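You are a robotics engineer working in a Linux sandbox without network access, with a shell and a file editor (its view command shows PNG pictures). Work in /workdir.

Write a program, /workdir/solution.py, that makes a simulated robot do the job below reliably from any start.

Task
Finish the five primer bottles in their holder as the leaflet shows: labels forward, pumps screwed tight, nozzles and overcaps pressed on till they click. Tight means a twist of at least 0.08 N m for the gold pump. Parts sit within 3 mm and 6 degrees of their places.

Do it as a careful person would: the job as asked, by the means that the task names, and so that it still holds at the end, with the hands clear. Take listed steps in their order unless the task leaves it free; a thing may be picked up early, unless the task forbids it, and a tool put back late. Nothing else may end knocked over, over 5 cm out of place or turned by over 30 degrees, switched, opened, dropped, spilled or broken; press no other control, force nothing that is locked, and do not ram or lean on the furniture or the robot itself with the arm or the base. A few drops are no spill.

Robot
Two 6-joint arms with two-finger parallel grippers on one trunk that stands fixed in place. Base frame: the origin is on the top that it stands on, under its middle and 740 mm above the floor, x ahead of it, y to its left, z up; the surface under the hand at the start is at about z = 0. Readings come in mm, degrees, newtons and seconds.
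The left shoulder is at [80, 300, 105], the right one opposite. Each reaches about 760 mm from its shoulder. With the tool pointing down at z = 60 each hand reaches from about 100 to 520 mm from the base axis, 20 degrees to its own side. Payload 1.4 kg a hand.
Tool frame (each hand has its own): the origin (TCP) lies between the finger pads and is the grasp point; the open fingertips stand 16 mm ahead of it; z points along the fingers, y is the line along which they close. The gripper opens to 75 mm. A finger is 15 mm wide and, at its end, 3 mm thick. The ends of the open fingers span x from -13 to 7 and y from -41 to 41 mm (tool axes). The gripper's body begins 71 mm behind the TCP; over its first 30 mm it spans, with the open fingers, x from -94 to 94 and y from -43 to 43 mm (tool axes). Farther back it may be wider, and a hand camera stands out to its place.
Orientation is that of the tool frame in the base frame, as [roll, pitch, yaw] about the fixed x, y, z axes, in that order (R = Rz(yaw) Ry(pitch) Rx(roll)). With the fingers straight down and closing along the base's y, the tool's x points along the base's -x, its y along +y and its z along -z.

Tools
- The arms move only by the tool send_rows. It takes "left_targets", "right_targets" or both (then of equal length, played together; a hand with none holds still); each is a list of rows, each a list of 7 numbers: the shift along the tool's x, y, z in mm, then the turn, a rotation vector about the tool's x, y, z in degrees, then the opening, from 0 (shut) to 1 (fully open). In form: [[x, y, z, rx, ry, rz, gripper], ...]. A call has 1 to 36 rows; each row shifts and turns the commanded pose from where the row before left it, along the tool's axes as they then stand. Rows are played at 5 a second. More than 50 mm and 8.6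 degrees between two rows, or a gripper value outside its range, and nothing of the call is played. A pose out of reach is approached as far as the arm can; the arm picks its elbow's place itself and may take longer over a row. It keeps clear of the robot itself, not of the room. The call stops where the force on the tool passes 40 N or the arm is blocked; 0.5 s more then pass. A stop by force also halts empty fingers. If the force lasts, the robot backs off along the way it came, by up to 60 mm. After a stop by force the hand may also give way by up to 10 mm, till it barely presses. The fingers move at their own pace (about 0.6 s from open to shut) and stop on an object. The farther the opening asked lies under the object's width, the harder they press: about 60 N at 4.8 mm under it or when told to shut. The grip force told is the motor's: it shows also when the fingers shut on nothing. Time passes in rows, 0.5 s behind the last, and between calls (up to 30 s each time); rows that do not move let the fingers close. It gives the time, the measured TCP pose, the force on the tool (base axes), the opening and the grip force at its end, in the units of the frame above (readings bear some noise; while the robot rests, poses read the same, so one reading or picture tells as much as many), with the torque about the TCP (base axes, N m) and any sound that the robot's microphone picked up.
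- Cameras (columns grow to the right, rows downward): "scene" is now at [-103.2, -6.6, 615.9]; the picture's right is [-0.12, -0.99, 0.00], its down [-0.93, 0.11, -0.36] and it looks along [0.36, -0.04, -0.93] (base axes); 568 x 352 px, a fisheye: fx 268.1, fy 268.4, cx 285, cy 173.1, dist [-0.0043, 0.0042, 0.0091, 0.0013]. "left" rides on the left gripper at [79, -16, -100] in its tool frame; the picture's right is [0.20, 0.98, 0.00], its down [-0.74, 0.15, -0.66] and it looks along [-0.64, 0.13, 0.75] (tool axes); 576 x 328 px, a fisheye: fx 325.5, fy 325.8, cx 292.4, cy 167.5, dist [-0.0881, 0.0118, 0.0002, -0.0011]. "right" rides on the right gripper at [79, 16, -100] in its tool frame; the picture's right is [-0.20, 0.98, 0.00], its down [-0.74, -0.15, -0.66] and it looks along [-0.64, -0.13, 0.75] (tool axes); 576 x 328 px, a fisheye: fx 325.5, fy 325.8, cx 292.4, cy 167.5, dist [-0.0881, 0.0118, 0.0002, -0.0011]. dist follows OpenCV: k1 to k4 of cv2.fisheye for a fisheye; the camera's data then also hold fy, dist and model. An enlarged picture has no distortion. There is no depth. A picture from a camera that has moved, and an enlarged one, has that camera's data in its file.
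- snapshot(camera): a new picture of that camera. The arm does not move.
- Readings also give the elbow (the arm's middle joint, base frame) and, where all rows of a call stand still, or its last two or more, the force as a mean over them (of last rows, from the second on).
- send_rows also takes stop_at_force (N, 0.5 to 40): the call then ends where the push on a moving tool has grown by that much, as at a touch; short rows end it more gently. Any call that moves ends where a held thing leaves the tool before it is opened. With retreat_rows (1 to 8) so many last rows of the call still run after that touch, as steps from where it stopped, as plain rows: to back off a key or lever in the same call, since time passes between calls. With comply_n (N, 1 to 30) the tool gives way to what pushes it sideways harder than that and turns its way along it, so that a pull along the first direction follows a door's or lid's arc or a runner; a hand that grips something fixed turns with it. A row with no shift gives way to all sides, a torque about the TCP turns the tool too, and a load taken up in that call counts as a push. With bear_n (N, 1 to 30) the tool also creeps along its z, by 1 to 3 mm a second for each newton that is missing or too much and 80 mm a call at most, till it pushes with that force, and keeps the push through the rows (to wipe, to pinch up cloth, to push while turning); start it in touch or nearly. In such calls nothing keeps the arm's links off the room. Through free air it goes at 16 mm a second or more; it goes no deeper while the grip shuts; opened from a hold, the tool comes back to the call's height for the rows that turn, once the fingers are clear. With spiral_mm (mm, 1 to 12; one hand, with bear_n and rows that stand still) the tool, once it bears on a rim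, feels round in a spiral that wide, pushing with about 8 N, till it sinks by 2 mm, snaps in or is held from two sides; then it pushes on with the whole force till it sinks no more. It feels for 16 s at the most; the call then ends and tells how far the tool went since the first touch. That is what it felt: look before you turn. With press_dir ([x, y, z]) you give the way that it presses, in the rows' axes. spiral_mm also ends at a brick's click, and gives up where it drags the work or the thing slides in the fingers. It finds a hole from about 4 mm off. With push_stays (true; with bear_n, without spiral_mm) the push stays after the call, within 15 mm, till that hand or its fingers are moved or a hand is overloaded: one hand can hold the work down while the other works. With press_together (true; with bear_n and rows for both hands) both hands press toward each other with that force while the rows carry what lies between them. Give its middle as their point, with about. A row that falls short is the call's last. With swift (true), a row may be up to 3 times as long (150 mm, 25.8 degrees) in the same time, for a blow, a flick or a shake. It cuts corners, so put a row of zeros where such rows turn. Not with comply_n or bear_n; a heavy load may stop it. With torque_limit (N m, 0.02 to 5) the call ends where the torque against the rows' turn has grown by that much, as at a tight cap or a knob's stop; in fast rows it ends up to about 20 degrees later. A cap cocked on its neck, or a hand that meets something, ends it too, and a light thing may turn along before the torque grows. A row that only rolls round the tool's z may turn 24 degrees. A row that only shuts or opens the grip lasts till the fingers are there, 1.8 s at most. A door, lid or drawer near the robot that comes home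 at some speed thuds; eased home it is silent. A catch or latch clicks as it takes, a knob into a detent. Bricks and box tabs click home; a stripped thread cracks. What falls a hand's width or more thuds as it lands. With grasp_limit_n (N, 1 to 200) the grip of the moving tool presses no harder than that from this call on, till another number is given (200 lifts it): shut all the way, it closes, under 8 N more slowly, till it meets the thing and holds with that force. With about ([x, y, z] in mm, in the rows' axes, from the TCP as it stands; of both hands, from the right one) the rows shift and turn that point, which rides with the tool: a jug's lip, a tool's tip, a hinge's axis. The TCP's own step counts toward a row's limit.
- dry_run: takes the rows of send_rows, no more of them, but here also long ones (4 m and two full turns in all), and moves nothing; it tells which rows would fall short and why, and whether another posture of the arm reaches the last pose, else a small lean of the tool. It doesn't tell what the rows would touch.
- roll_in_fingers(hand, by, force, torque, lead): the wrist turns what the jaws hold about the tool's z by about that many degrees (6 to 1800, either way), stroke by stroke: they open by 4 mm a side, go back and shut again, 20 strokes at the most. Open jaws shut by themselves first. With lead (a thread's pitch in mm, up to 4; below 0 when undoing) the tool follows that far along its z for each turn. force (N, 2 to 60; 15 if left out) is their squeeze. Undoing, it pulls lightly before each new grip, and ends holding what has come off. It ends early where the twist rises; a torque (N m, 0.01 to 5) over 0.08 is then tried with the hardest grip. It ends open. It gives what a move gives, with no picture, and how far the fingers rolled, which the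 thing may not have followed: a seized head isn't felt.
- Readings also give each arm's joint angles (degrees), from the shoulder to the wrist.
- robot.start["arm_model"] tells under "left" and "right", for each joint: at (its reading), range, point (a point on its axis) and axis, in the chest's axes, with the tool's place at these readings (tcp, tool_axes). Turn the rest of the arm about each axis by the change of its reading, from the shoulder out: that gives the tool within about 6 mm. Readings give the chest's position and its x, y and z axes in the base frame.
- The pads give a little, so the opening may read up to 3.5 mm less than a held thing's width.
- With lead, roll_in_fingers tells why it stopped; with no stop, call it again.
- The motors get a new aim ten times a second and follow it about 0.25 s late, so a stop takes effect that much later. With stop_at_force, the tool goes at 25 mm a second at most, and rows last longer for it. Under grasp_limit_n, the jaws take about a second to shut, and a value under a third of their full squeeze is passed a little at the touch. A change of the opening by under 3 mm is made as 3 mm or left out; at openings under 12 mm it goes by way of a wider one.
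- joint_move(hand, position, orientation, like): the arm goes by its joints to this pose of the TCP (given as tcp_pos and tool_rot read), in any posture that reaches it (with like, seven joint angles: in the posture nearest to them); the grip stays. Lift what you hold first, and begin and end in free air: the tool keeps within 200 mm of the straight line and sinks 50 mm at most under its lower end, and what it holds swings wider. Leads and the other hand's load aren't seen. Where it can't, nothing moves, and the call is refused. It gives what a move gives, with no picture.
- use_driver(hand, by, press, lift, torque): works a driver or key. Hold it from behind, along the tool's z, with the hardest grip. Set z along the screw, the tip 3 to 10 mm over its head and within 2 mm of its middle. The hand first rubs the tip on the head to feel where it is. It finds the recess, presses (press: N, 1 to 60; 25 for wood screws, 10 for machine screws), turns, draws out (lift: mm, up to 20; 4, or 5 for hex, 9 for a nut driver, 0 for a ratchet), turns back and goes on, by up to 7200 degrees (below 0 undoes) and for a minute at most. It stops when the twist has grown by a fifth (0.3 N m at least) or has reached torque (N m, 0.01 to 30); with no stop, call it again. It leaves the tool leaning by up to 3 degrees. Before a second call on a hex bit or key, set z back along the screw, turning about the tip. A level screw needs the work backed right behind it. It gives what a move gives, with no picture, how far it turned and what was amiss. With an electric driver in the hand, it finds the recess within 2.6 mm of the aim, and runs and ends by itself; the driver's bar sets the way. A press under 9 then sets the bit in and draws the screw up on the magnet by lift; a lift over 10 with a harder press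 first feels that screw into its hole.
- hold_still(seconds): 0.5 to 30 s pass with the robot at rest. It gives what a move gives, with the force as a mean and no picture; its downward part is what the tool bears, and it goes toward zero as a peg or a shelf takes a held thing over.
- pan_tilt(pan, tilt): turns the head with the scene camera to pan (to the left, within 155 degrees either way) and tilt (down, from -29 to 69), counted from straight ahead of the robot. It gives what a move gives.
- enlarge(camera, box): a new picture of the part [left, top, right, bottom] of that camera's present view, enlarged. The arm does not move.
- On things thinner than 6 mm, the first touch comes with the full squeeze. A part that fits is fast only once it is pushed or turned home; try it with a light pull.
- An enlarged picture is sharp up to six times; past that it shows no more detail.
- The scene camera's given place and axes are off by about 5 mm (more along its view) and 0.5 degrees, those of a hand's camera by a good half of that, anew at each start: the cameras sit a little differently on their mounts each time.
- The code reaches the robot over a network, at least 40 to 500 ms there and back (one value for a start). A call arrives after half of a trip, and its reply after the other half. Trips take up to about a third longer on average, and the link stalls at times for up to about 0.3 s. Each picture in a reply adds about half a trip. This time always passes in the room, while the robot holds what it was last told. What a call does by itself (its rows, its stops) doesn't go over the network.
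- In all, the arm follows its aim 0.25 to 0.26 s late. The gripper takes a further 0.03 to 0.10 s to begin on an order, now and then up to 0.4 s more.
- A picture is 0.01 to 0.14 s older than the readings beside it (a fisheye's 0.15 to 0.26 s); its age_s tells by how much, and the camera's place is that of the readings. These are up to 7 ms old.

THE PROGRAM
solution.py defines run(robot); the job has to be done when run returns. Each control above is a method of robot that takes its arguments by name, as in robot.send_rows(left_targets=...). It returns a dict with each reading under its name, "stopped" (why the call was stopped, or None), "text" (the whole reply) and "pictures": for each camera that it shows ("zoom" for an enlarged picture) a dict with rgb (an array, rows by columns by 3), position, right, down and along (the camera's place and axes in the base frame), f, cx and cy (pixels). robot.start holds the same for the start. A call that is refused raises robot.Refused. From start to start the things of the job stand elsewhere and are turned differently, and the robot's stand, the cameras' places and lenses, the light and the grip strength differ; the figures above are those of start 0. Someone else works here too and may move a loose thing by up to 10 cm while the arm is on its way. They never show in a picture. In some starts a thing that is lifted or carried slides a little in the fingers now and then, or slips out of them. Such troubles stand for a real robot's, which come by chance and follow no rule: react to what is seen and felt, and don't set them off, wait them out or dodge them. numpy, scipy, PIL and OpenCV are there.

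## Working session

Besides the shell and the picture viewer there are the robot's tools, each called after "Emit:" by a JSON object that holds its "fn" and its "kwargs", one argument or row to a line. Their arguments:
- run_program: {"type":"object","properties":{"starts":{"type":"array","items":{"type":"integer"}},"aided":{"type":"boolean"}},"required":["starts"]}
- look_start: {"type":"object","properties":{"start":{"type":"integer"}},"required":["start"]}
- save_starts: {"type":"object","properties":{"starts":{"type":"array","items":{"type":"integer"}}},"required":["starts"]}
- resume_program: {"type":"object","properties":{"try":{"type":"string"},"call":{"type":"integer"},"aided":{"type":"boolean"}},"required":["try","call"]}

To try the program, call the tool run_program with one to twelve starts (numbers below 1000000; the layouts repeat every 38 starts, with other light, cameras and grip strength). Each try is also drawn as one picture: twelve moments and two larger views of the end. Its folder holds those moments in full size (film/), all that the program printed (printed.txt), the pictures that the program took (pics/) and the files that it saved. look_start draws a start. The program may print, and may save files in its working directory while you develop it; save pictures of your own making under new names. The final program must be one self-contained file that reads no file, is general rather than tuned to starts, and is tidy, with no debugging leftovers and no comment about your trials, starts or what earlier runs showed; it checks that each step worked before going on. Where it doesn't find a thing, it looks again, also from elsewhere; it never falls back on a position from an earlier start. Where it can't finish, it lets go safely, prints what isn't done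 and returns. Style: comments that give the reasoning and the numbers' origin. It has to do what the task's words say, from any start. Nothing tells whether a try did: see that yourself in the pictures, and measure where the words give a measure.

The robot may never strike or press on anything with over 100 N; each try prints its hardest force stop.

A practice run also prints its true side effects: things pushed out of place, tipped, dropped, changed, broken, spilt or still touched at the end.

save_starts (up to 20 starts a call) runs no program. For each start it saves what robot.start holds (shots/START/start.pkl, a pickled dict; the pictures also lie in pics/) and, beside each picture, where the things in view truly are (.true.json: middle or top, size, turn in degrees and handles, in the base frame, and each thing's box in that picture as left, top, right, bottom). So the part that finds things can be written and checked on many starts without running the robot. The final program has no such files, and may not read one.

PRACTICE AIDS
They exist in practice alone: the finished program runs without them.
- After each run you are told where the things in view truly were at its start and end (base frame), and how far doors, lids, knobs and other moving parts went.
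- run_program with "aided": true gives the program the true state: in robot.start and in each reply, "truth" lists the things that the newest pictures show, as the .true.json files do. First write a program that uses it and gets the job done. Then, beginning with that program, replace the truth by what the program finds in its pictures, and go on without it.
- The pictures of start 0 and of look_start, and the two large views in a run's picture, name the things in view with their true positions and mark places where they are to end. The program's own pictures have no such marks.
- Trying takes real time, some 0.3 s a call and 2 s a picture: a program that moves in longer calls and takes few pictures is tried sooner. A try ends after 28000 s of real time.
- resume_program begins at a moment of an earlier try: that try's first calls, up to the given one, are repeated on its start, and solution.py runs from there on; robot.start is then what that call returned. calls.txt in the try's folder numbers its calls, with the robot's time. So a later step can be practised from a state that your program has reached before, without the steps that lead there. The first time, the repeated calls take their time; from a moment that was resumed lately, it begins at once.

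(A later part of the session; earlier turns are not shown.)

```bash
cd /workdir/dev; cat src/p3* src/p4*
```

```text
# ======================================================================================
# The arms: kinematics and bodies
# ======================================================================================

# Link lengths and ranges are those of robot.start["arm_model"], less its fixed third entry.
# side is +1 for the left arm and -1 for its mirror image. All functions take stacks, too.
LIMITS = np.array([[-148, 173], [-88, 118], [2, 175], [-88, 88], [2, 178], [-118, 118]], float)
UPPER_ARM, FOREARM, WRIST, TCP = 264.0, (-60.0, 0.0, 245.0), 74.0, (44.0, 0.0, 166.3)
FULL_OPENING = 75.0


def arm_base(side):
    return np.array([60.0, 300.0 * side, 0.0])


def link_poses(side, q):
    """The frames of shoulder, upper arm, forearm, wrist, hand motor and hand; each lies on its joint."""
    q = np.moveaxis(np.asarray(q, float), -1, 0)
    shoulder = shift(*arm_base(side)) @ turn("z", -side * q[0])
    upper = shoulder @ shift(20, 0, 105) @ turn("y", q[1])
    fore = upper @ shift(z=UPPER_ARM) @ turn("y", q[2])
    wrist = fore @ shift(*FOREARM) @ turn("y", q[3])
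    motor = wrist @ shift(z=WRIST) @ turn("x", -side * (q[4] - 90))
    return shoulder, upper, fore, wrist, motor, motor @ turn("z", -side * q[5])


def forward(side, q):
    return link_poses(side, q)[-1] @ shift(*TCP)


def inverse(side, T):
    """The joint angles (elbow up) for a pose of the tool; not a number where it is too far."""
    R = T[..., :3, :3]
    x, y, z = np.moveaxis(T[..., :3, 3] - R @ TCP - arm_base(side), -1, 0)
    swing = np.degrees(np.arctan2(y, x))
    M = turn("z", -swing)[..., :3, :3] @ R
    pitch = (np.arctan2(M[..., 0, 2], M[..., 2, 2]) + np.pi / 4) % (2 * np.pi) - np.pi / 4
    out, high = np.hypot(x, y) - 20 - WRIST * np.sin(pitch), z - 105 - WRIST * np.cos(pitch)
    fore = norm(FOREARM)
    cosine = (out ** 2 + high ** 2 - UPPER_ARM ** 2 - fore ** 2) / (2 * UPPER_ARM * fore)
    bend = np.arccos(np.where(abs(cosine) <= 1, cosine, np.nan))
    lift = np.arctan2(out, high) - np.arctan2(fore * np.sin(bend), UPPER_ARM + fore * np.cos(bend))
    elbow = bend + np.arctan2(-FOREARM[0], FOREARM[2])
    sideways = np.pi / 2 + side * np.arcsin(np.clip(M[..., 1, 2], -1, 1))
    roll = -side * np.arctan2(M[..., 1, 0], M[..., 1, 1])
    return np.degrees(np.stack([-side * np.radians(swing), lift, elbow, pitch - lift - elbow, sideways, roll], -1))


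def joint_room(q):
    """How many degrees the tightest joint has left; the elbow counts as straight at 25."""
    room = np.minimum(q - LIMITS[:, 0] - (0, 0, 23, 0, 10, 0), LIMITS[:, 1] - (0, 0, 0, 0, 10, 0) - q).min(-1)
    return np.nan_to_num(room, nan=-90.0)


def hand_pose(point, yaw, lean):
    """Fingers down at point, then tipped by lean toward the heading yaw; the camera is behind them."""
    T = turn("z", yaw) @ turn("y", 180 - np.asarray(lean, float))
    T[..., :3, 3] = point
    return T


def gravity_torques(side, q):
    """The links' weight on each joint, in N m; rough masses do, as the flex is fitted anyway."""
    frames = link_poses(side, q)
    masses = ((1, (0, 0, 132), 1.4), (2, (-30, 0, 122), 1.0), (3, (0, 0, 37), 0.45),
              (4, (0, 0, 0), 0.35), (5, (9, 0, 71), 0.7))
    axes = ((2, -side), (1, 1), (1, 1), (1, 1), (0, -side), (2, -side))
    torques = np.zeros(6)
    for link, centre, mass in masses:
        for joint, (axis, sign) in enumerate(axes[:link + 1]):
            x, y, _ = apply(frames[link], centre) - frames[joint][:3, 3]
            torques[joint] += sign * 9.81e-3 * mass * (frames[joint][:2, axis] @ (-y, x))
    return torques


# A finger as measured with the hands' cameras: z, its back edge's x, and how far its inner
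# and its outer face lie from the opening's edge.
FINGER = np.array([(16, -6.6, 0, 2.2), (15.2, -7.6, 0, 3.0), (-10.8, -28.4, 0.73, 7.55),
                   (-38, -53.6, 2.6, 18.4), (-60, -95, 3, 27)])
FINGER_FRONT = 6.55


def finger_pieces(opening, spare=0.0):
    """Both fingers in the tool's frame, tips first, with so much to spare all round."""
    pieces = []
    for rows, sign in itertools.product((FINGER[:3], FINGER[2:4], FINGER[3:]), (1, -1)):
        corners = [(x, sign * (opening / 2 + y), z + spare) for z, back, inner, outer in rows for x, y in (
            (FINGER_FRONT + spare, inner - spare), (FINGER_FRONT + spare, outer + spare),
            (back - spare, inner - spare), (back - spare, inner + 1 + spare))]
        pieces.append(Piece(corners, "robot" if spare else "dark", traced=len(pieces) < 4))
    return pieces


def hand_pieces(opening):
    """The hand in the tool's frame, for telling what it hides."""
    half = max(48, opening / 2 + 32)
    return finger_pieces(opening, 0.5) + [box((-97, 8), (-half, half), (-102, -61), "robot"),
                                          box((-78, -10), (-34, 34), (-200, -100), "robot")]


CAMERA_PIECES = {side: [box((-10, 90), (-25, 25), (-132, -104), "robot"),
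                        box((68, 108), (-18 * side - 20, -18 * side + 20), (-131, -91), "robot")]
                 for side in (1, -1)}
LINK_PIECES = ([lathe([(52, 0), (52, 150)], "robot", x=10)],
               [box((-48, 48), (-42, 42), (-30, 310), "robot")],
               [Piece([(x + dx, y, z) for x, z in ((-20, -30), (-60, 60), (-60, 280))
                       for dx in (-42, 42) for y in (-45, 45)], "robot")],
               [box((-42, 42), (-45, 45), (-35, 110), "robot")])


@functools.lru_cache(maxsize=64)
def hand_balls(side, opening):
    """The hand in the tool's frame as balls (x, y, z, radius), for keeping it clear of things."""
    balls = []
    for z in (14.5, 11, 6, 0, -6, -13, -21, -30, -40, -52):
        back, thick = (np.interp(-z, -FINGER[:, 0], FINGER[:, k]) for k in (1, 3))
        for x in np.linspace(back + thick / 2, FINGER_FRONT - thick / 2, 5):
            balls += [(x, sign * (opening + thick) / 2, z, thick / 2) for sign in (1, -1)]
    half = max(48, opening / 2 + 32) - 16
    balls += [(x, y, -81, 21) for x in np.linspace(-80, -8, 5) for y in np.linspace(-half, half, 6)]
    balls += [(-44, 0, z, 34) for z in (-110, -135, -160)]
    balls += [(x, -side * x / 5, -118, 14) for x in (0, 20, 40, 60)] + [(88, -18 * side, -111, 22)]
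    return np.array(balls)


LINK_BALLS = {1: np.array([(0, 0, z, 45) for z in np.linspace(110, 264, 5)]),
              2: np.array([(-60, 0, z, 42) for z in np.linspace(50, 245, 6)]),
              3: np.array([(0, 0, 37, 42), (0, 0, 74, 45)])}


# ======================================================================================
# Driving the robot
# ======================================================================================

class Trouble(Exception):
    """A step did not work out; whoever catches this looks again and tries anew."""


class NoWay(Trouble):
    """The arm cannot get there, and has not moved."""


class Blocked(Trouble):
    """The hand has met something."""


# What an arm's readings leave out: the joints' offsets, their flex in degrees per N m, the
# gears' play, and how the camera and the arm's foot sit. Means and spreads are from fits.
OFFSET, FLEX, PLAY, MOUNT, FOOT = (slice(6 * k, 6 * k + 6) for k in range(5))
ERROR_MEAN = np.r_[[0] * 6, 0, 0.05, 0.15, 0.2, 1.0, 0, 0.1, 0.04, 0.04, 0.04, 0.04, 0.08, [0] * 12]
ERROR_SPREAD = np.r_[1.8, 1.5, 1.8, 2.2, 2.0, 3.0, 0.01, 0.07, 0.15, 0.4, 0.7, 0.1, [0.06] * 6,
                     [2.5] * 3, [0.3] * 3, 8, 5, 2.5, 0.3, 0.7, 0.01]


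class Arm:
    """One arm. Poses and joint angles are the true ones unless they are called read or aim."""

    def __init__(self, rig, name):
        self.rig, self.name, self.side = rig, name, 1 if name == "left" else -1
        self.read = rig.tool_reading(name)
        self.aim, self.aim_known = self.read, False
        self.given_mount = inv(self.read) @ camera_pose(rig.lenses[name])
        self.play, self.motors = np.zeros(6), self.read_q
        self.lead = np.zeros(6)  # of the joints' aim over their readings, as last seen in free air
        self.opening = FULL_OPENING
        self.held = self.grip = self.hold = None  # the part in the fingers, how, and its pose in the tool's frame
        self.set_errors(ERROR_MEAN)

    def set_errors(self, errors):
        self.errors = errors
        self.mount = self.given_mount @ step(errors[MOUNT])
        self.foot = moved(np.eye(4), errors[FOOT], arm_base(self.side))

    def bias(self, q):
        """True less read joint angles."""
        return self.errors[OFFSET] + self.errors[FLEX] * gravity_torques(self.side, q) - self.errors[PLAY] * self.play

    def frames(self, q):
        return [self.foot @ frame for frame in link_poses(self.side, q)]

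    def forward(self, q):
        return self.foot @ forward(self.side, q)

    def inverse(self, T):
        return inverse(self.side, inv(self.foot) @ T)

    def room(self, q):
        return joint_room(q - self.errors[OFFSET])

    @property
    def read_q(self):
        return inverse(self.side, self.read)

    @property
    def q(self):
        return self.read_q + self.bias(self.read_q)

    @property
    def pose(self):
        return self.forward(self.q)

    @property
    def width(self):
        return self.rig.readings[self.name + "_gripper_width"]

    @property
    def parked(self):
        return abs(self.read_q - PARKED).max() < 12

    def note(self, read):
        """Take a new reading of the tool's pose."""
        self.read = read
        self.motors_at(self.read_q)
        if self.held:
            self.held.pose = self.pose @ self.hold

    def motors_at(self, q):
        """Keep track of the side of its play on which each gear lies."""
        self.play = np.clip(self.play + (q - self.motors) / np.maximum(self.errors[PLAY], 0.03), -1, 1)
        self.motors = q

    def body(self, with_camera=True, q=None):
        q = self.q if q is None else q
        hand = hand_pieces(self.width) + CAMERA_PIECES[self.side] * with_camera
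        return [Thing("robot", self.forward(q), hand)] + [
            Thing("robot", frame, pieces) for frame, pieces in zip(self.frames(q), LINK_PIECES)]

    def rows_to(self, aims):
        rows = []
        for aim in aims:
            rows.append([*map(float, twist_of(inv(self.aim) @ aim)), self.opening / FULL_OPENING])
            self.aim, q = aim, inverse(self.side, aim)
            self.motors_at(np.clip(self.motors, q - 0.5, q + 0.5))  # friction lets them lag so much
        return rows

    def aims_along(self, corners):
        """Aims along straight lines in joint space, each step just within the limit of a row."""
        aims, here = [], inverse(self.side, self.aim)
        for corner in corners:
            fine = np.linspace(here, corner, 60)
            poses = forward(self.side, fine)
            steps = inv(poses[:-1]) @ poses[1:]
            sizes = np.maximum(norm(steps[:, :3, 3], axis=1) / 48,
                               np.degrees(Rotation.from_matrix(steps[:, :3, :3]).magnitude()) / 8.2)
            run = np.r_[0, np.cumsum(sizes + 1e-9)]
            at = np.interp(np.linspace(0, run[-1], int(run[-1]) + 2)[1:], run, np.linspace(0, 1, 60))
            aims += list(forward(self.side, here + at[:, None] * (corner - here)))
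            here = corner
        return aims


class Rig:
    """The robot's controls, its newest readings and its cameras."""

    def __init__(self, robot):
        self.robot, self.readings = robot, robot.start
        self.lenses = robot.start["pictures"]
        self.arms = [Arm(self, "left"), Arm(self, "right")]
        self.wood = {name: wood_colour(picture) for name, picture in self.lenses.items()}
        self.head, self.head_error = camera_pose(self.lenses["scene"]), np.eye(4)
        self.things = []  # all that is known to stand on the bench
        self.snaps = 0    # how many have been heard

    def tool_reading(self, name):
        T = shift(*self.readings[name + "_tcp_pos"])
        T[:3, :3] = Rotation.from_euler("xyz", self.readings[name + "_tool_rot"], degrees=True).as_matrix()
        return T

    def call(self, control, **arguments):
        try:
            reply = getattr(self.robot, control)(**arguments)
        except self.robot.Refused as refusal:
            for arm in self.arms:
                arm.aim, arm.aim_known = arm.read, False
            raise Trouble(f"{control} was refused: {refusal}") from None
        self.snaps += any(line.startswith("heard") and "snap" in line for line in reply["text"].splitlines())
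        if "left_tcp_pos" in reply:
            self.readings = reply
            for arm in self.arms:
                arm.note(self.tool_reading(arm.name))
        return reply

    def play(self, aims, **options):
        """Send each arm through its aims. Gives the last reply; after a stop the rest is dropped."""
        count = max(len(each) for each in aims.values())
        aims = {arm: list(each) + [each[-1]] * (count - len(each)) for arm, each in aims.items()}
        for first in range(0, count, 36):
            rows = {arm.name + "_targets": arm.rows_to(each[first:first + 36]) for arm, each in aims.items()}
            reply = self.call("send_rows", **rows, **options)
            if "out of reach" in reply["text"]:
                reply["stopped"] = "out of reach"
            if reply["stopped"] or "bear_n" in options or "comply_n" in options:
                for arm in aims:
                    arm.aim, arm.aim_known = arm.read, False
            if reply["stopped"]:
                break
        return reply

    def besides(self, *things):
        return [thing for thing in self.things if thing not in things]

    def turn_head(self, pan, tilt):
        self.call("pan_tilt", pan=pan, tilt=tilt)
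        self.head = camera_pose(self.call("snapshot", camera="scene")["pictures"]["scene"])

    def look(self, arm, points):
        """An enlarged view of these points, from that arm's camera or (with None) the head's."""
        name = arm.name if arm else "scene"
        lens = self.lenses[name]
        pose = arm.pose @ arm.mount if arm else self.head @ self.head_error
        pixels = fisheye_pixels(lens, apply(inv(pose), points))
        size = np.array(lens["rgb"].shape[1::-1])
        low, high = np.clip(pixels.min(0), 0, size), np.clip(pixels.max(0), 0, size)
        half = np.clip((high - low).max() / 2, 48, size / 2)  # 96 px is the sharpest enlargement
        middle = np.clip((low + high) / 2, half, size - half)
        corners = [int(round(v)) for v in (*(middle - half), *(middle + half))]
        picture = self.call("enlarge", camera=name, box=corners)["pictures"]["zoom"]
        if arm:
            arm.note(camera_pose(picture) @ inv(arm.given_mount))
            pose = arm.pose @ arm.mount
        else:
            pose = camera_pose(picture) @ self.head_error
        parts = [part for each in self.arms for part in each.body(with_camera=each is not arm)]
        return View(picture, pose, self.wood[name], parts)
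```

```bash
cd /workdir/dev; cat src/p5* src/p6*
```

```text
# ======================================================================================
# Keeping clear, and getting about
# ======================================================================================

PARKED = np.array([-10, -45, 95, 45, 90, 0.0])  # drawn back and up, out of the head camera's view
OVER_PARTS = 95.0                               # no loose part stands as high as this
FAR = 45.0                                      # gaps wider than this are all the same


def gaps(centres, radii, things):
    """For each set of balls, its least distance from things (FAR at most)."""
    least = np.full(centres.shape[:-1], FAR)
    radii = np.broadcast_to(radii, least.shape)
    low, high = centres.reshape(-1, 3).min(0), centres.reshape(-1, 3).max(0)
    for thing in things:
        reach = thing.radius + FAR
        if norm(thing.middle - np.clip(thing.middle, low, high)) < reach + radii.max():
            near = ((centres - thing.middle) ** 2).sum(-1) < (reach + radii) ** 2
            if near.any():
                least[near] = np.minimum(least[near], thing.distance(centres[near]) - radii[near])
    return least.min(-1)


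def carried_points(arm):
    return apply(arm.hold, arm.held.skin) if arm.held else np.zeros((0, 3))


def clearance(arm, q, opening, carried=(), without=(), other_q=PARKED):
    """How far the arm, with the points that it carries, stays from everything at each of the joint angles q."""
    frames, balls = arm.frames(q), hand_balls(arm.side, opening)
    tool = frames[-1] @ shift(*TCP)
    hand = apply(tool, balls[:, :3])
    links = [apply(frames[k], each[:, :3]) for k, each in LINK_BALLS.items()]
    centres = np.concatenate([hand, *links, apply(tool, np.reshape(carried, (-1, 3)))], -2)
    radii = np.concatenate([balls[:, 3], *(each[:, 3] for each in LINK_BALLS.values()), np.zeros(len(carried))])
    things = arm.rig.besides(arm.held, *without)
    robot = [part for other in arm.rig.arms if other is not arm for part in other.body(q=other_q)]
    robot += [thing for thing in things if thing.kind == "pole"]
    to_robot = [gaps(centres, radii, robot)]
    to_robot += [(LINK_PIECES[k][0].distance(apply(inv(frames[k]), hand)) - balls[:, 3]).min(-1) for k in (0, 1)]
    # The robot's pieces are generous, and near them the controller has the last word: it may
    # refuse from 30 mm on, and may allow 15 mm of seeming overlap.
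    to_robot = np.interp(np.min(to_robot, axis=0), (-40, -16, -4, 30, FAR), (-24, 0, 2, 11, FAR))
    # The bench's height is known far better than any thing's place, so the fingertips need less of a gap.
    to_bench = ((hand[..., 2] - balls[:, 3]) * np.where(balls[:, 2] > -15, 5.0, 1.3)).min(-1)
    return np.min([gaps(centres, radii, [thing for thing in things if thing not in robot]), to_robot, to_bench], axis=0)


def lowest(arm, q, carried=()):
    """The height of the lowest point of the hand and of what it carries."""
    balls = np.vstack([hand_balls(arm.side, arm.opening), *(np.r_[point, 0] for point in carried)])
    return (apply(arm.forward(q), balls[:, :3])[..., 2] - balls[:, 3]).min(-1)


def reachable(arm, T):
    """Joint angles for T, with the hand tipped outward as far as its wrist needs for that."""
    out = heading(T[:3, 3] - arm_base(arm.side))
    tips = turn("z", out) @ turn("y", -np.arange(0, 90, 1.0)) @ turn("z", -out)
    q = arm.inverse(shift(*T[:3, 3]) @ tips @ shift(*-T[:3, 3]) @ T)
    possible = arm.room(q) > 1
    if not possible.any():
        raise Trouble(f"the {arm.name} arm does not reach there")
    return q[possible.argmax()]


def way_up(arm, q, margin):
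    """Postures straight up from q, till the hand is clear of everything or would draw nearer to something."""
    path, carried = [q], carried_points(arm)
    with contextlib.suppress(Trouble):
        for height in range(15, 151, 15):
            path.append(reachable(arm, raised(arm.forward(q), height)))
    path = np.array(path)
    gap = np.minimum(clearance(arm, path, arm.opening, carried, other_q=None), margin)
    enough = (gap == margin) & (lowest(arm, path, carried) > OVER_PARTS)
    enough[:-1] |= gap[1:] < np.maximum.accumulate(gap)[:-1] - 2.5
    enough[-1] = True
    return list(path[:enough.argmax() + 1])


def routes(arm, goal, margin):
    """Clear ways in joint space, as lists of corners: up, across (over raised postures if need be) and down."""
    def tucked(q, share):
        return q + share * (np.r_[q[0], -15, 75, 70, 90, q[5]] - q)

    def is_clear(corners):
        if len(corners) > 2 and arm.room(np.array(corners[1:-1])).min() < 1:
            return False
        path = np.vstack([np.linspace(a, b, int(abs(b - a).max() / 2.5) + 2) for a, b in zip(corners, corners[1:])])
        run = np.r_[0, np.cumsum(norm(np.diff(arm.forward(path)[:, :3, 3], axis=0), axis=1))]

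        def keeps(gap, wanted, slope):
            # Next to its ends the way may be as tight as these are, and has to open up from there.
            ends = np.minimum(gap[0] + slope * run, gap[-1] + slope * (run[-1] - run))
            return (gap >= np.minimum(wanted, ends - 2.5)).all()

        return (keeps(lowest(arm, path, carried), OVER_PARTS - 10, 0.5)
                and keeps(clearance(arm, path, arm.opening, carried, other_q=None), margin, 0.06))

    dice, carried = np.random.default_rng(0), carried_points(arm)
    up, down = way_up(arm, arm.q, margin), way_up(arm, goal, margin)[::-1]
    for attempt in range(40):
        out, back = (up, down) if attempt < 9 or attempt % 2 else (up[:1], down[-1:])
        a, b, share = out[-1], back[0], (0.15, 0.35, 0.65, 1.0)[(attempt - 1) // 2 % 4]
        if attempt < 9:
            across = [tucked((a + b) / 2, share)] if attempt % 2 else [tucked(a, share), tucked(b, share)] * (attempt > 0)
        else:
            across = [tucked(q, dice.uniform(0.1, 1)) + dice.normal(0, (15, 10, 10, 10, 15, 15)) for q in (a, b)]
        if is_clear([a, *across, b]):
            yield [*out[1:], *across, *back]


def follow(arm, corners):
    """Go through these true joint angles, and come to rest."""
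    aims = arm.aims_along([q - arm.bias(q) for q in corners])
    if arm.rig.play({arm: aims + aims[-1:]})["stopped"]:
        raise Trouble(f"the {arm.name} arm was stopped on its way")
    arm.lead = inverse(arm.side, arm.aim) - arm.read_q


def objection(arm, corners):
    """What the controller has against going through these joint angles, or None."""
    aims = arm.aims_along([q - arm.bias(q) for q in corners])
    aims = [arm.aim] + aims[::-(len(aims) // 36 + 1)][::-1]
    rows = [[*map(float, twist_of(inv(a) @ b)), arm.opening / FULL_OPENING] for a, b in zip(aims, aims[1:])]
    text = arm.rig.call("dry_run", **{arm.name + "_targets": rows})["text"]
    return text if "fall short" in text else None


def find_aim(arm):
    """Rows count from the commanded pose, which is not told; a joint move of no length fixes it."""
    if not arm.aim_known:
        angles = Rotation.from_matrix(arm.read[:3, :3]).as_euler("xyz", degrees=True)
        arm.aim = arm.read
        with contextlib.suppress(Trouble):
            reply = arm.rig.call("joint_move", hand=arm.name, position=arm.read[:3, 3].tolist(),
                                 orientation=angles.tolist())
            arm.aim_known = not reply["stopped"]


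def travel(arm, goal, margin=20.0, onward=()):
    """Go to these joint angles through free air, provided that the tool can go on through the poses onward."""
    find_aim(arm)
    for way in itertools.islice(routes(arm, goal, margin), 5):
        text = objection(arm, way + [arm.inverse(T) for T in onward])
        if text is None:
            follow(arm, way)
            return
        if "no clear posture" in text:
            break
    raise NoWay(f"there is no clear way for the {arm.name} arm")


def aims_for(arm, poses):
    """Aims for these poses of the tool, with the lead over the readings that the joints last needed.

    So those that have no need to move stay where friction holds them.
    """
    path = arm.inverse(np.array(poses))
    if arm.room(path).min() < -1:
        raise Trouble(f"the {arm.name} arm cannot go straight there")
    return [forward(arm.side, q - arm.bias(q) + arm.lead) for q in path]


def line(start, end, stride):
    """Poses from start to end, no more than stride mm and 5 degrees apart."""
    twist = motion_between(start, end, start[:3, 3])
    count = int(max(norm(twist[:3]) / stride, norm(twist[3:]) / 5)) + 1
    return [moved(start, twist * k / count, start[:3, 3]) for k in range(1, count + 1)]


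def go_through(arm, poses):
    aims = aims_for(arm, poses)
    if arm.rig.play({arm: aims + aims[-1:]})["stopped"]:
        raise Trouble(f"the {arm.name} hand was stopped")


def steer(arm, T, tolerance, point=(0, 0, 8), stride=14.0):
    """Bring the tool straight to T, till that point of it is within tolerance; height counts half.

    The joints trail their aim by some millimetres, so this is corrected after each stride.
    Friction makes a correction land about 0.5 mm off at random, so the last may take a few.
    """
    find_aim(arm)
    lag = (arm.aim - arm.read)[:3, 3]
    for goal in line(arm.pose, T, stride) + [None] * 5:
        arm.lead = inverse(arm.side, arm.aim) - arm.read_q
        miss = motion_between(arm.pose, T, apply(arm.pose, point))
        if norm(miss[:3] * (1, 1, 0.5)) < tolerance and norm(miss[3:]) < 0.8:
            break
        if goal is None:  # a full correction tends to overshoot
            goal = moved(arm.pose, 0.85 * miss, apply(arm.pose, point))
        go_through(arm, line(arm.pose, goal, 8.0))
        trace("lag", norm((arm.aim - arm.read)[:3, 3] - lag))
        if norm((arm.aim - arm.read)[:3, 3] - lag) > 13:  # the arm gives about 1 mm to a newton
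            raise Blocked(f"the {arm.name} hand has met something")
    arm.lead = inverse(arm.side, arm.aim) - arm.read_q


def relax(arm):
    """Take back whatever the arm presses with."""
    find_aim(arm)
    aims = arm.aims_along([arm.read_q + arm.lead])
    arm.rig.play({arm: aims + aims[-1:]})


def rise(arm, height):
    """Go straight up; the hand tips outward if its wrist needs that."""
    find_aim(arm)
    heights = np.linspace(0, height, int(height / 10) + 2)[1:]
    go_through(arm, [arm.forward(reachable(arm, raised(arm.pose, each))) for each in heights])


def set_opening(arm, opening, **options):
    arm.opening = opening
    return arm.rig.play({arm: [arm.aim] * 2}, **options)


def park(arm):
    if not arm.parked:
        travel(arm, PARKED)


def take_turn(arm):
    """Only one arm works at a time; the other draws back."""
    for other in arm.rig.arms:
        if other is not arm:
            park(other)


# ======================================================================================
# Calibration: where the links and cameras truly are, from views of the bolted holder and rack
# ======================================================================================

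def flat_pose(x, y, yaw):
    return shift(x, y) @ turn("z", yaw)


def locate(view, thing, others, reach, twists=(0.0,)):
    """Slide a thing, at its height, by up to reach mm to where it matches the view best."""
    best_score, best_pose = -1.0, thing.pose
    for twist in twists:
        turned = thing.at(moved(thing.pose, (0, 0, 0, 0, 0, twist), thing.middle))
        score, pixels = best_shift(view, turned, others, reach * view.scale(thing.middle))
        if score > best_score:
            middle = view.on_level(view.project(thing.middle) + pixels, thing.middle[2])
            best_score, best_pose = score, shift(*middle - thing.middle) @ turned.pose
    return best_pose


class Sighting:
    """One view of a mark; it tells how the mark would seem to lie there if given values were true."""

    def __init__(self, rig, arm, view, columns):
        self.arm, self.columns, self.believed = arm, columns, view.pose
        if arm is None:
            self.given = view.pose @ inv(rig.head_error)
        else:
            self.read_q, self.play = arm.read_q, arm.play
            self.torques = gravity_torques(arm.side, self.read_q)
        self.pose = self.pivot = self.whiten = None

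    def seeming_pose(self, values):
        if self.arm is None:
            camera = self.given @ step(values[:6])
        else:
            q = self.read_q + values[OFFSET] + values[FLEX] * self.torques - values[PLAY] * self.play
            tool = moved(forward(self.arm.side, q), values[FOOT], arm_base(self.arm.side))
            camera = tool @ self.arm.given_mount @ step(values[MOUNT])
        return self.believed @ inv(camera) @ flat_pose(*values[-3:])

    def miss(self, values):
        """The twist from the measured to the seeming pose, and its slopes by the values."""
        values = values[self.columns]
        twists = np.array([motion_between(self.pose, self.seeming_pose(values + nudge), self.pivot)
                           for nudge in 0.01 * np.eye(len(values) + 1, len(values), -1)])
        return twists[0], (twists[1:] - twists[0]).T / 0.01


class FingerSighting(Sighting):
    """A view of the hand's own open fingers, which tells how its camera sits."""

    def __init__(self, arm, view, columns):
        self.arm, self.columns, self.believed = arm, columns[MOUNT], view.pose

    def seeming_pose(self, values):
        return self.believed @ inv(self.arm.given_mount @ step(values))


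class Calibration:
    """One least-squares fit of both arms' errors, the head camera's mount and the marks' places."""

    def __init__(self, rig, marks):
        self.rig, self.marks, self.sightings = rig, marks, []
        groups = [(arm, ERROR_MEAN, ERROR_SPREAD) for arm in rig.arms] + [(None, np.zeros(6), (3, 3, 5, 0.35, 0.35, 0.35))]
        groups += [(mark, twist_of(mark.pose)[[0, 1, 5]], (12, 12, 2)) for mark in marks]
        owners, means, spreads = zip(*groups)
        ends = np.cumsum([len(mean) for mean in means])
        self.columns = {owner: np.arange(end - len(mean), end) for owner, mean, end in zip(owners, means, ends)}
        self.mean, self.spread = np.concatenate(means), np.concatenate(spreads)
        self.values, self.covariance = self.mean.copy(), np.diag(self.spread ** 2)

    def sight(self, arm, view):
        """Measure each mark that the view shows, and refit. Tells whether any was found."""
        found = False
        for mark in self.marks:
            if view.shows(view.project(apply(mark.pose, mark.pieces[0].corners))).sum() < 3:
                continue
            seen = Sighting(self.rig, arm, view, np.r_[self.columns[arm], self.columns[mark]])
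            expected = mark.at(seen.seeming_pose(self.values[seen.columns]))
            seen.pose, seen.pivot = expected.pose, expected.middle
            slopes = seen.miss(self.values)[1]
            doubt = np.sqrt(np.diag(slopes @ self.covariance[np.ix_(seen.columns, seen.columns)] @ slopes.T))
            twists = np.arange(-int(doubt[5]), int(doubt[5]) + 1) * 2.2
            others = [thing for thing in self.rig.things if thing is not mark]
            start = locate(view, expected, others, 3 + 3 * doubt[:3].max(), twists)
            fit = Fit([view], expected, others, 3 * doubt + (3, 3, 3, 1, 1, 1), reach=5 + doubt.max(), start=start)
            if fit.score > 0.6 and fit.seen > 0.35:
                # Besides the fit's own doubt, a camera is about 0.25 mm and 0.06 degrees off the model.
                lever = np.eye(6)
                lever[:3, 3:] = np.radians(np.cross(np.eye(3), fit.pivot - view.eye)).T
                noise = fit.covariance + lever @ np.diag([0.25 ** 2] * 3 + [0.06 ** 2] * 3) @ lever.T
                seen.pose, seen.whiten = fit.pose, inv(np.linalg.cholesky(noise))
                self.sightings.append(seen)
                self.solve()
                found = True
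        return found

    def sight_fingers(self, arm):
        fingers = Thing("fingers", arm.pose, finger_pieces(arm.width))
        tips = apply(arm.pose, (0, 0, 8))
        view = self.rig.look(arm, around(tips, 62))
        view.robot_parts = []
        pixels = best_shift(view, fingers, [], 7 * view.scale(tips))[1]
        start = shift(*view.pose[:3, :2] @ pixels / view.scale(tips)) @ fingers.pose
        fit = Fit([view], fingers, [], (4, 4, 4, 1, 1, 1), reach=8, pivot=tips, start=start)
        if fit.score > 0.75:
            seen = FingerSighting(arm, view, self.columns[arm])
            noise = fit.covariance + np.diag([0.15 ** 2] * 3 + [0.3 ** 2] * 3)
            seen.pose, seen.pivot, seen.whiten = fit.pose, tips, inv(np.linalg.cholesky(noise))
            self.sightings.append(seen)
            self.solve()
        return fit.score > 0.75

    def solve(self):
        for careful in (False, True):
            normal = np.diag(self.spread ** -2.0)
            pull = normal @ (self.mean - self.values)
            for seen in self.sightings:
                miss, slopes = (seen.whiten @ each for each in seen.miss(self.values))
                weight = 1 / (1 + miss @ miss / 60) if careful else 1.0  # a false match must not count
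                normal[np.ix_(seen.columns, seen.columns)] += weight * slopes.T @ slopes
                pull[seen.columns] -= weight * slopes.T @ miss
            self.covariance = inv(normal)
            self.values = self.values + self.covariance @ pull
        for arm in self.rig.arms:
            arm.set_errors(self.values[self.columns[arm]])
        self.rig.head_error = step(self.values[self.columns[None]])
        for mark in self.marks:
            mark.pose = flat_pose(*self.values[self.columns[mark]])

    def postures(self, arm):
        """Many postures, well above everything, in which the arm's camera faces one of the marks."""
        dice, count = np.random.default_rng(1), 3000
        targets = np.array([mark.middle for mark in self.marks])[dice.integers(len(self.marks), size=count)]
        q = dice.uniform((-60, -30, 50, 10, 50, -100), (110, 60, 140, 82, 130, 100), (count * 20, 6))
        cameras = arm.forward(q) @ arm.mount
        to_target = np.repeat(targets, 20, axis=0) - cameras[:, :3, 3]
        local = np.einsum("nij,ni->nj", cameras[:, :3, :3], unit(to_target))
        # The fingers fill the lower part of the picture, so the mark belongs above its middle.
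        good = (abs(local[:, 0]) < 0.25) & (abs(local[:, 1] + 0.13) < 0.13) & (local[:, 2] > 0)
        good &= (norm(to_target, axis=1) < 460) & (unit(to_target)[:, 2] < -0.55)
        q, distances = q[good], norm(to_target[good], axis=1)
        clear = (clearance(arm, q, FULL_OPENING) > 40) & (lowest(arm, q) > OVER_PARTS + 20)
        return q[clear], distances[clear]

    def run(self, arm, views=9):
        """Look at the marks from postures as unlike as can be; at first from afar, as errors are large."""
        q, distances = self.postures(arm)
        unlikeness, used, finger_views = distances - 2 * abs(q[:, 4:] - (90, 0)).sum(1), [], 0
        for _ in range(views + 5):
            if len(used) == views:
                return
            best = unlikeness.argmax()
            unlikeness[norm(q - q[best], axis=1) < 20] = -np.inf
            try:
                travel(arm, q[best], margin=35.0)
            except Trouble:
                continue
            if self.sight(arm, self.rig.look(arm, np.vstack([mark.corners() for mark in self.marks]))):
                used.append(q[best])
                if len(used) > 2 and finger_views < 3:
                    finger_views += self.sight_fingers(arm)
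                apart = norm((q[:, None] - used) * (1, 1.3, 1.3, 1, 1.2, 0.5), axis=2).min(1) - 0.12 * distances
                unlikeness = np.where(np.isinf(unlikeness), unlikeness, apart)
        if len(used) < 5:
            raise Trouble(f"the {arm.name} camera did not find the holder")
```

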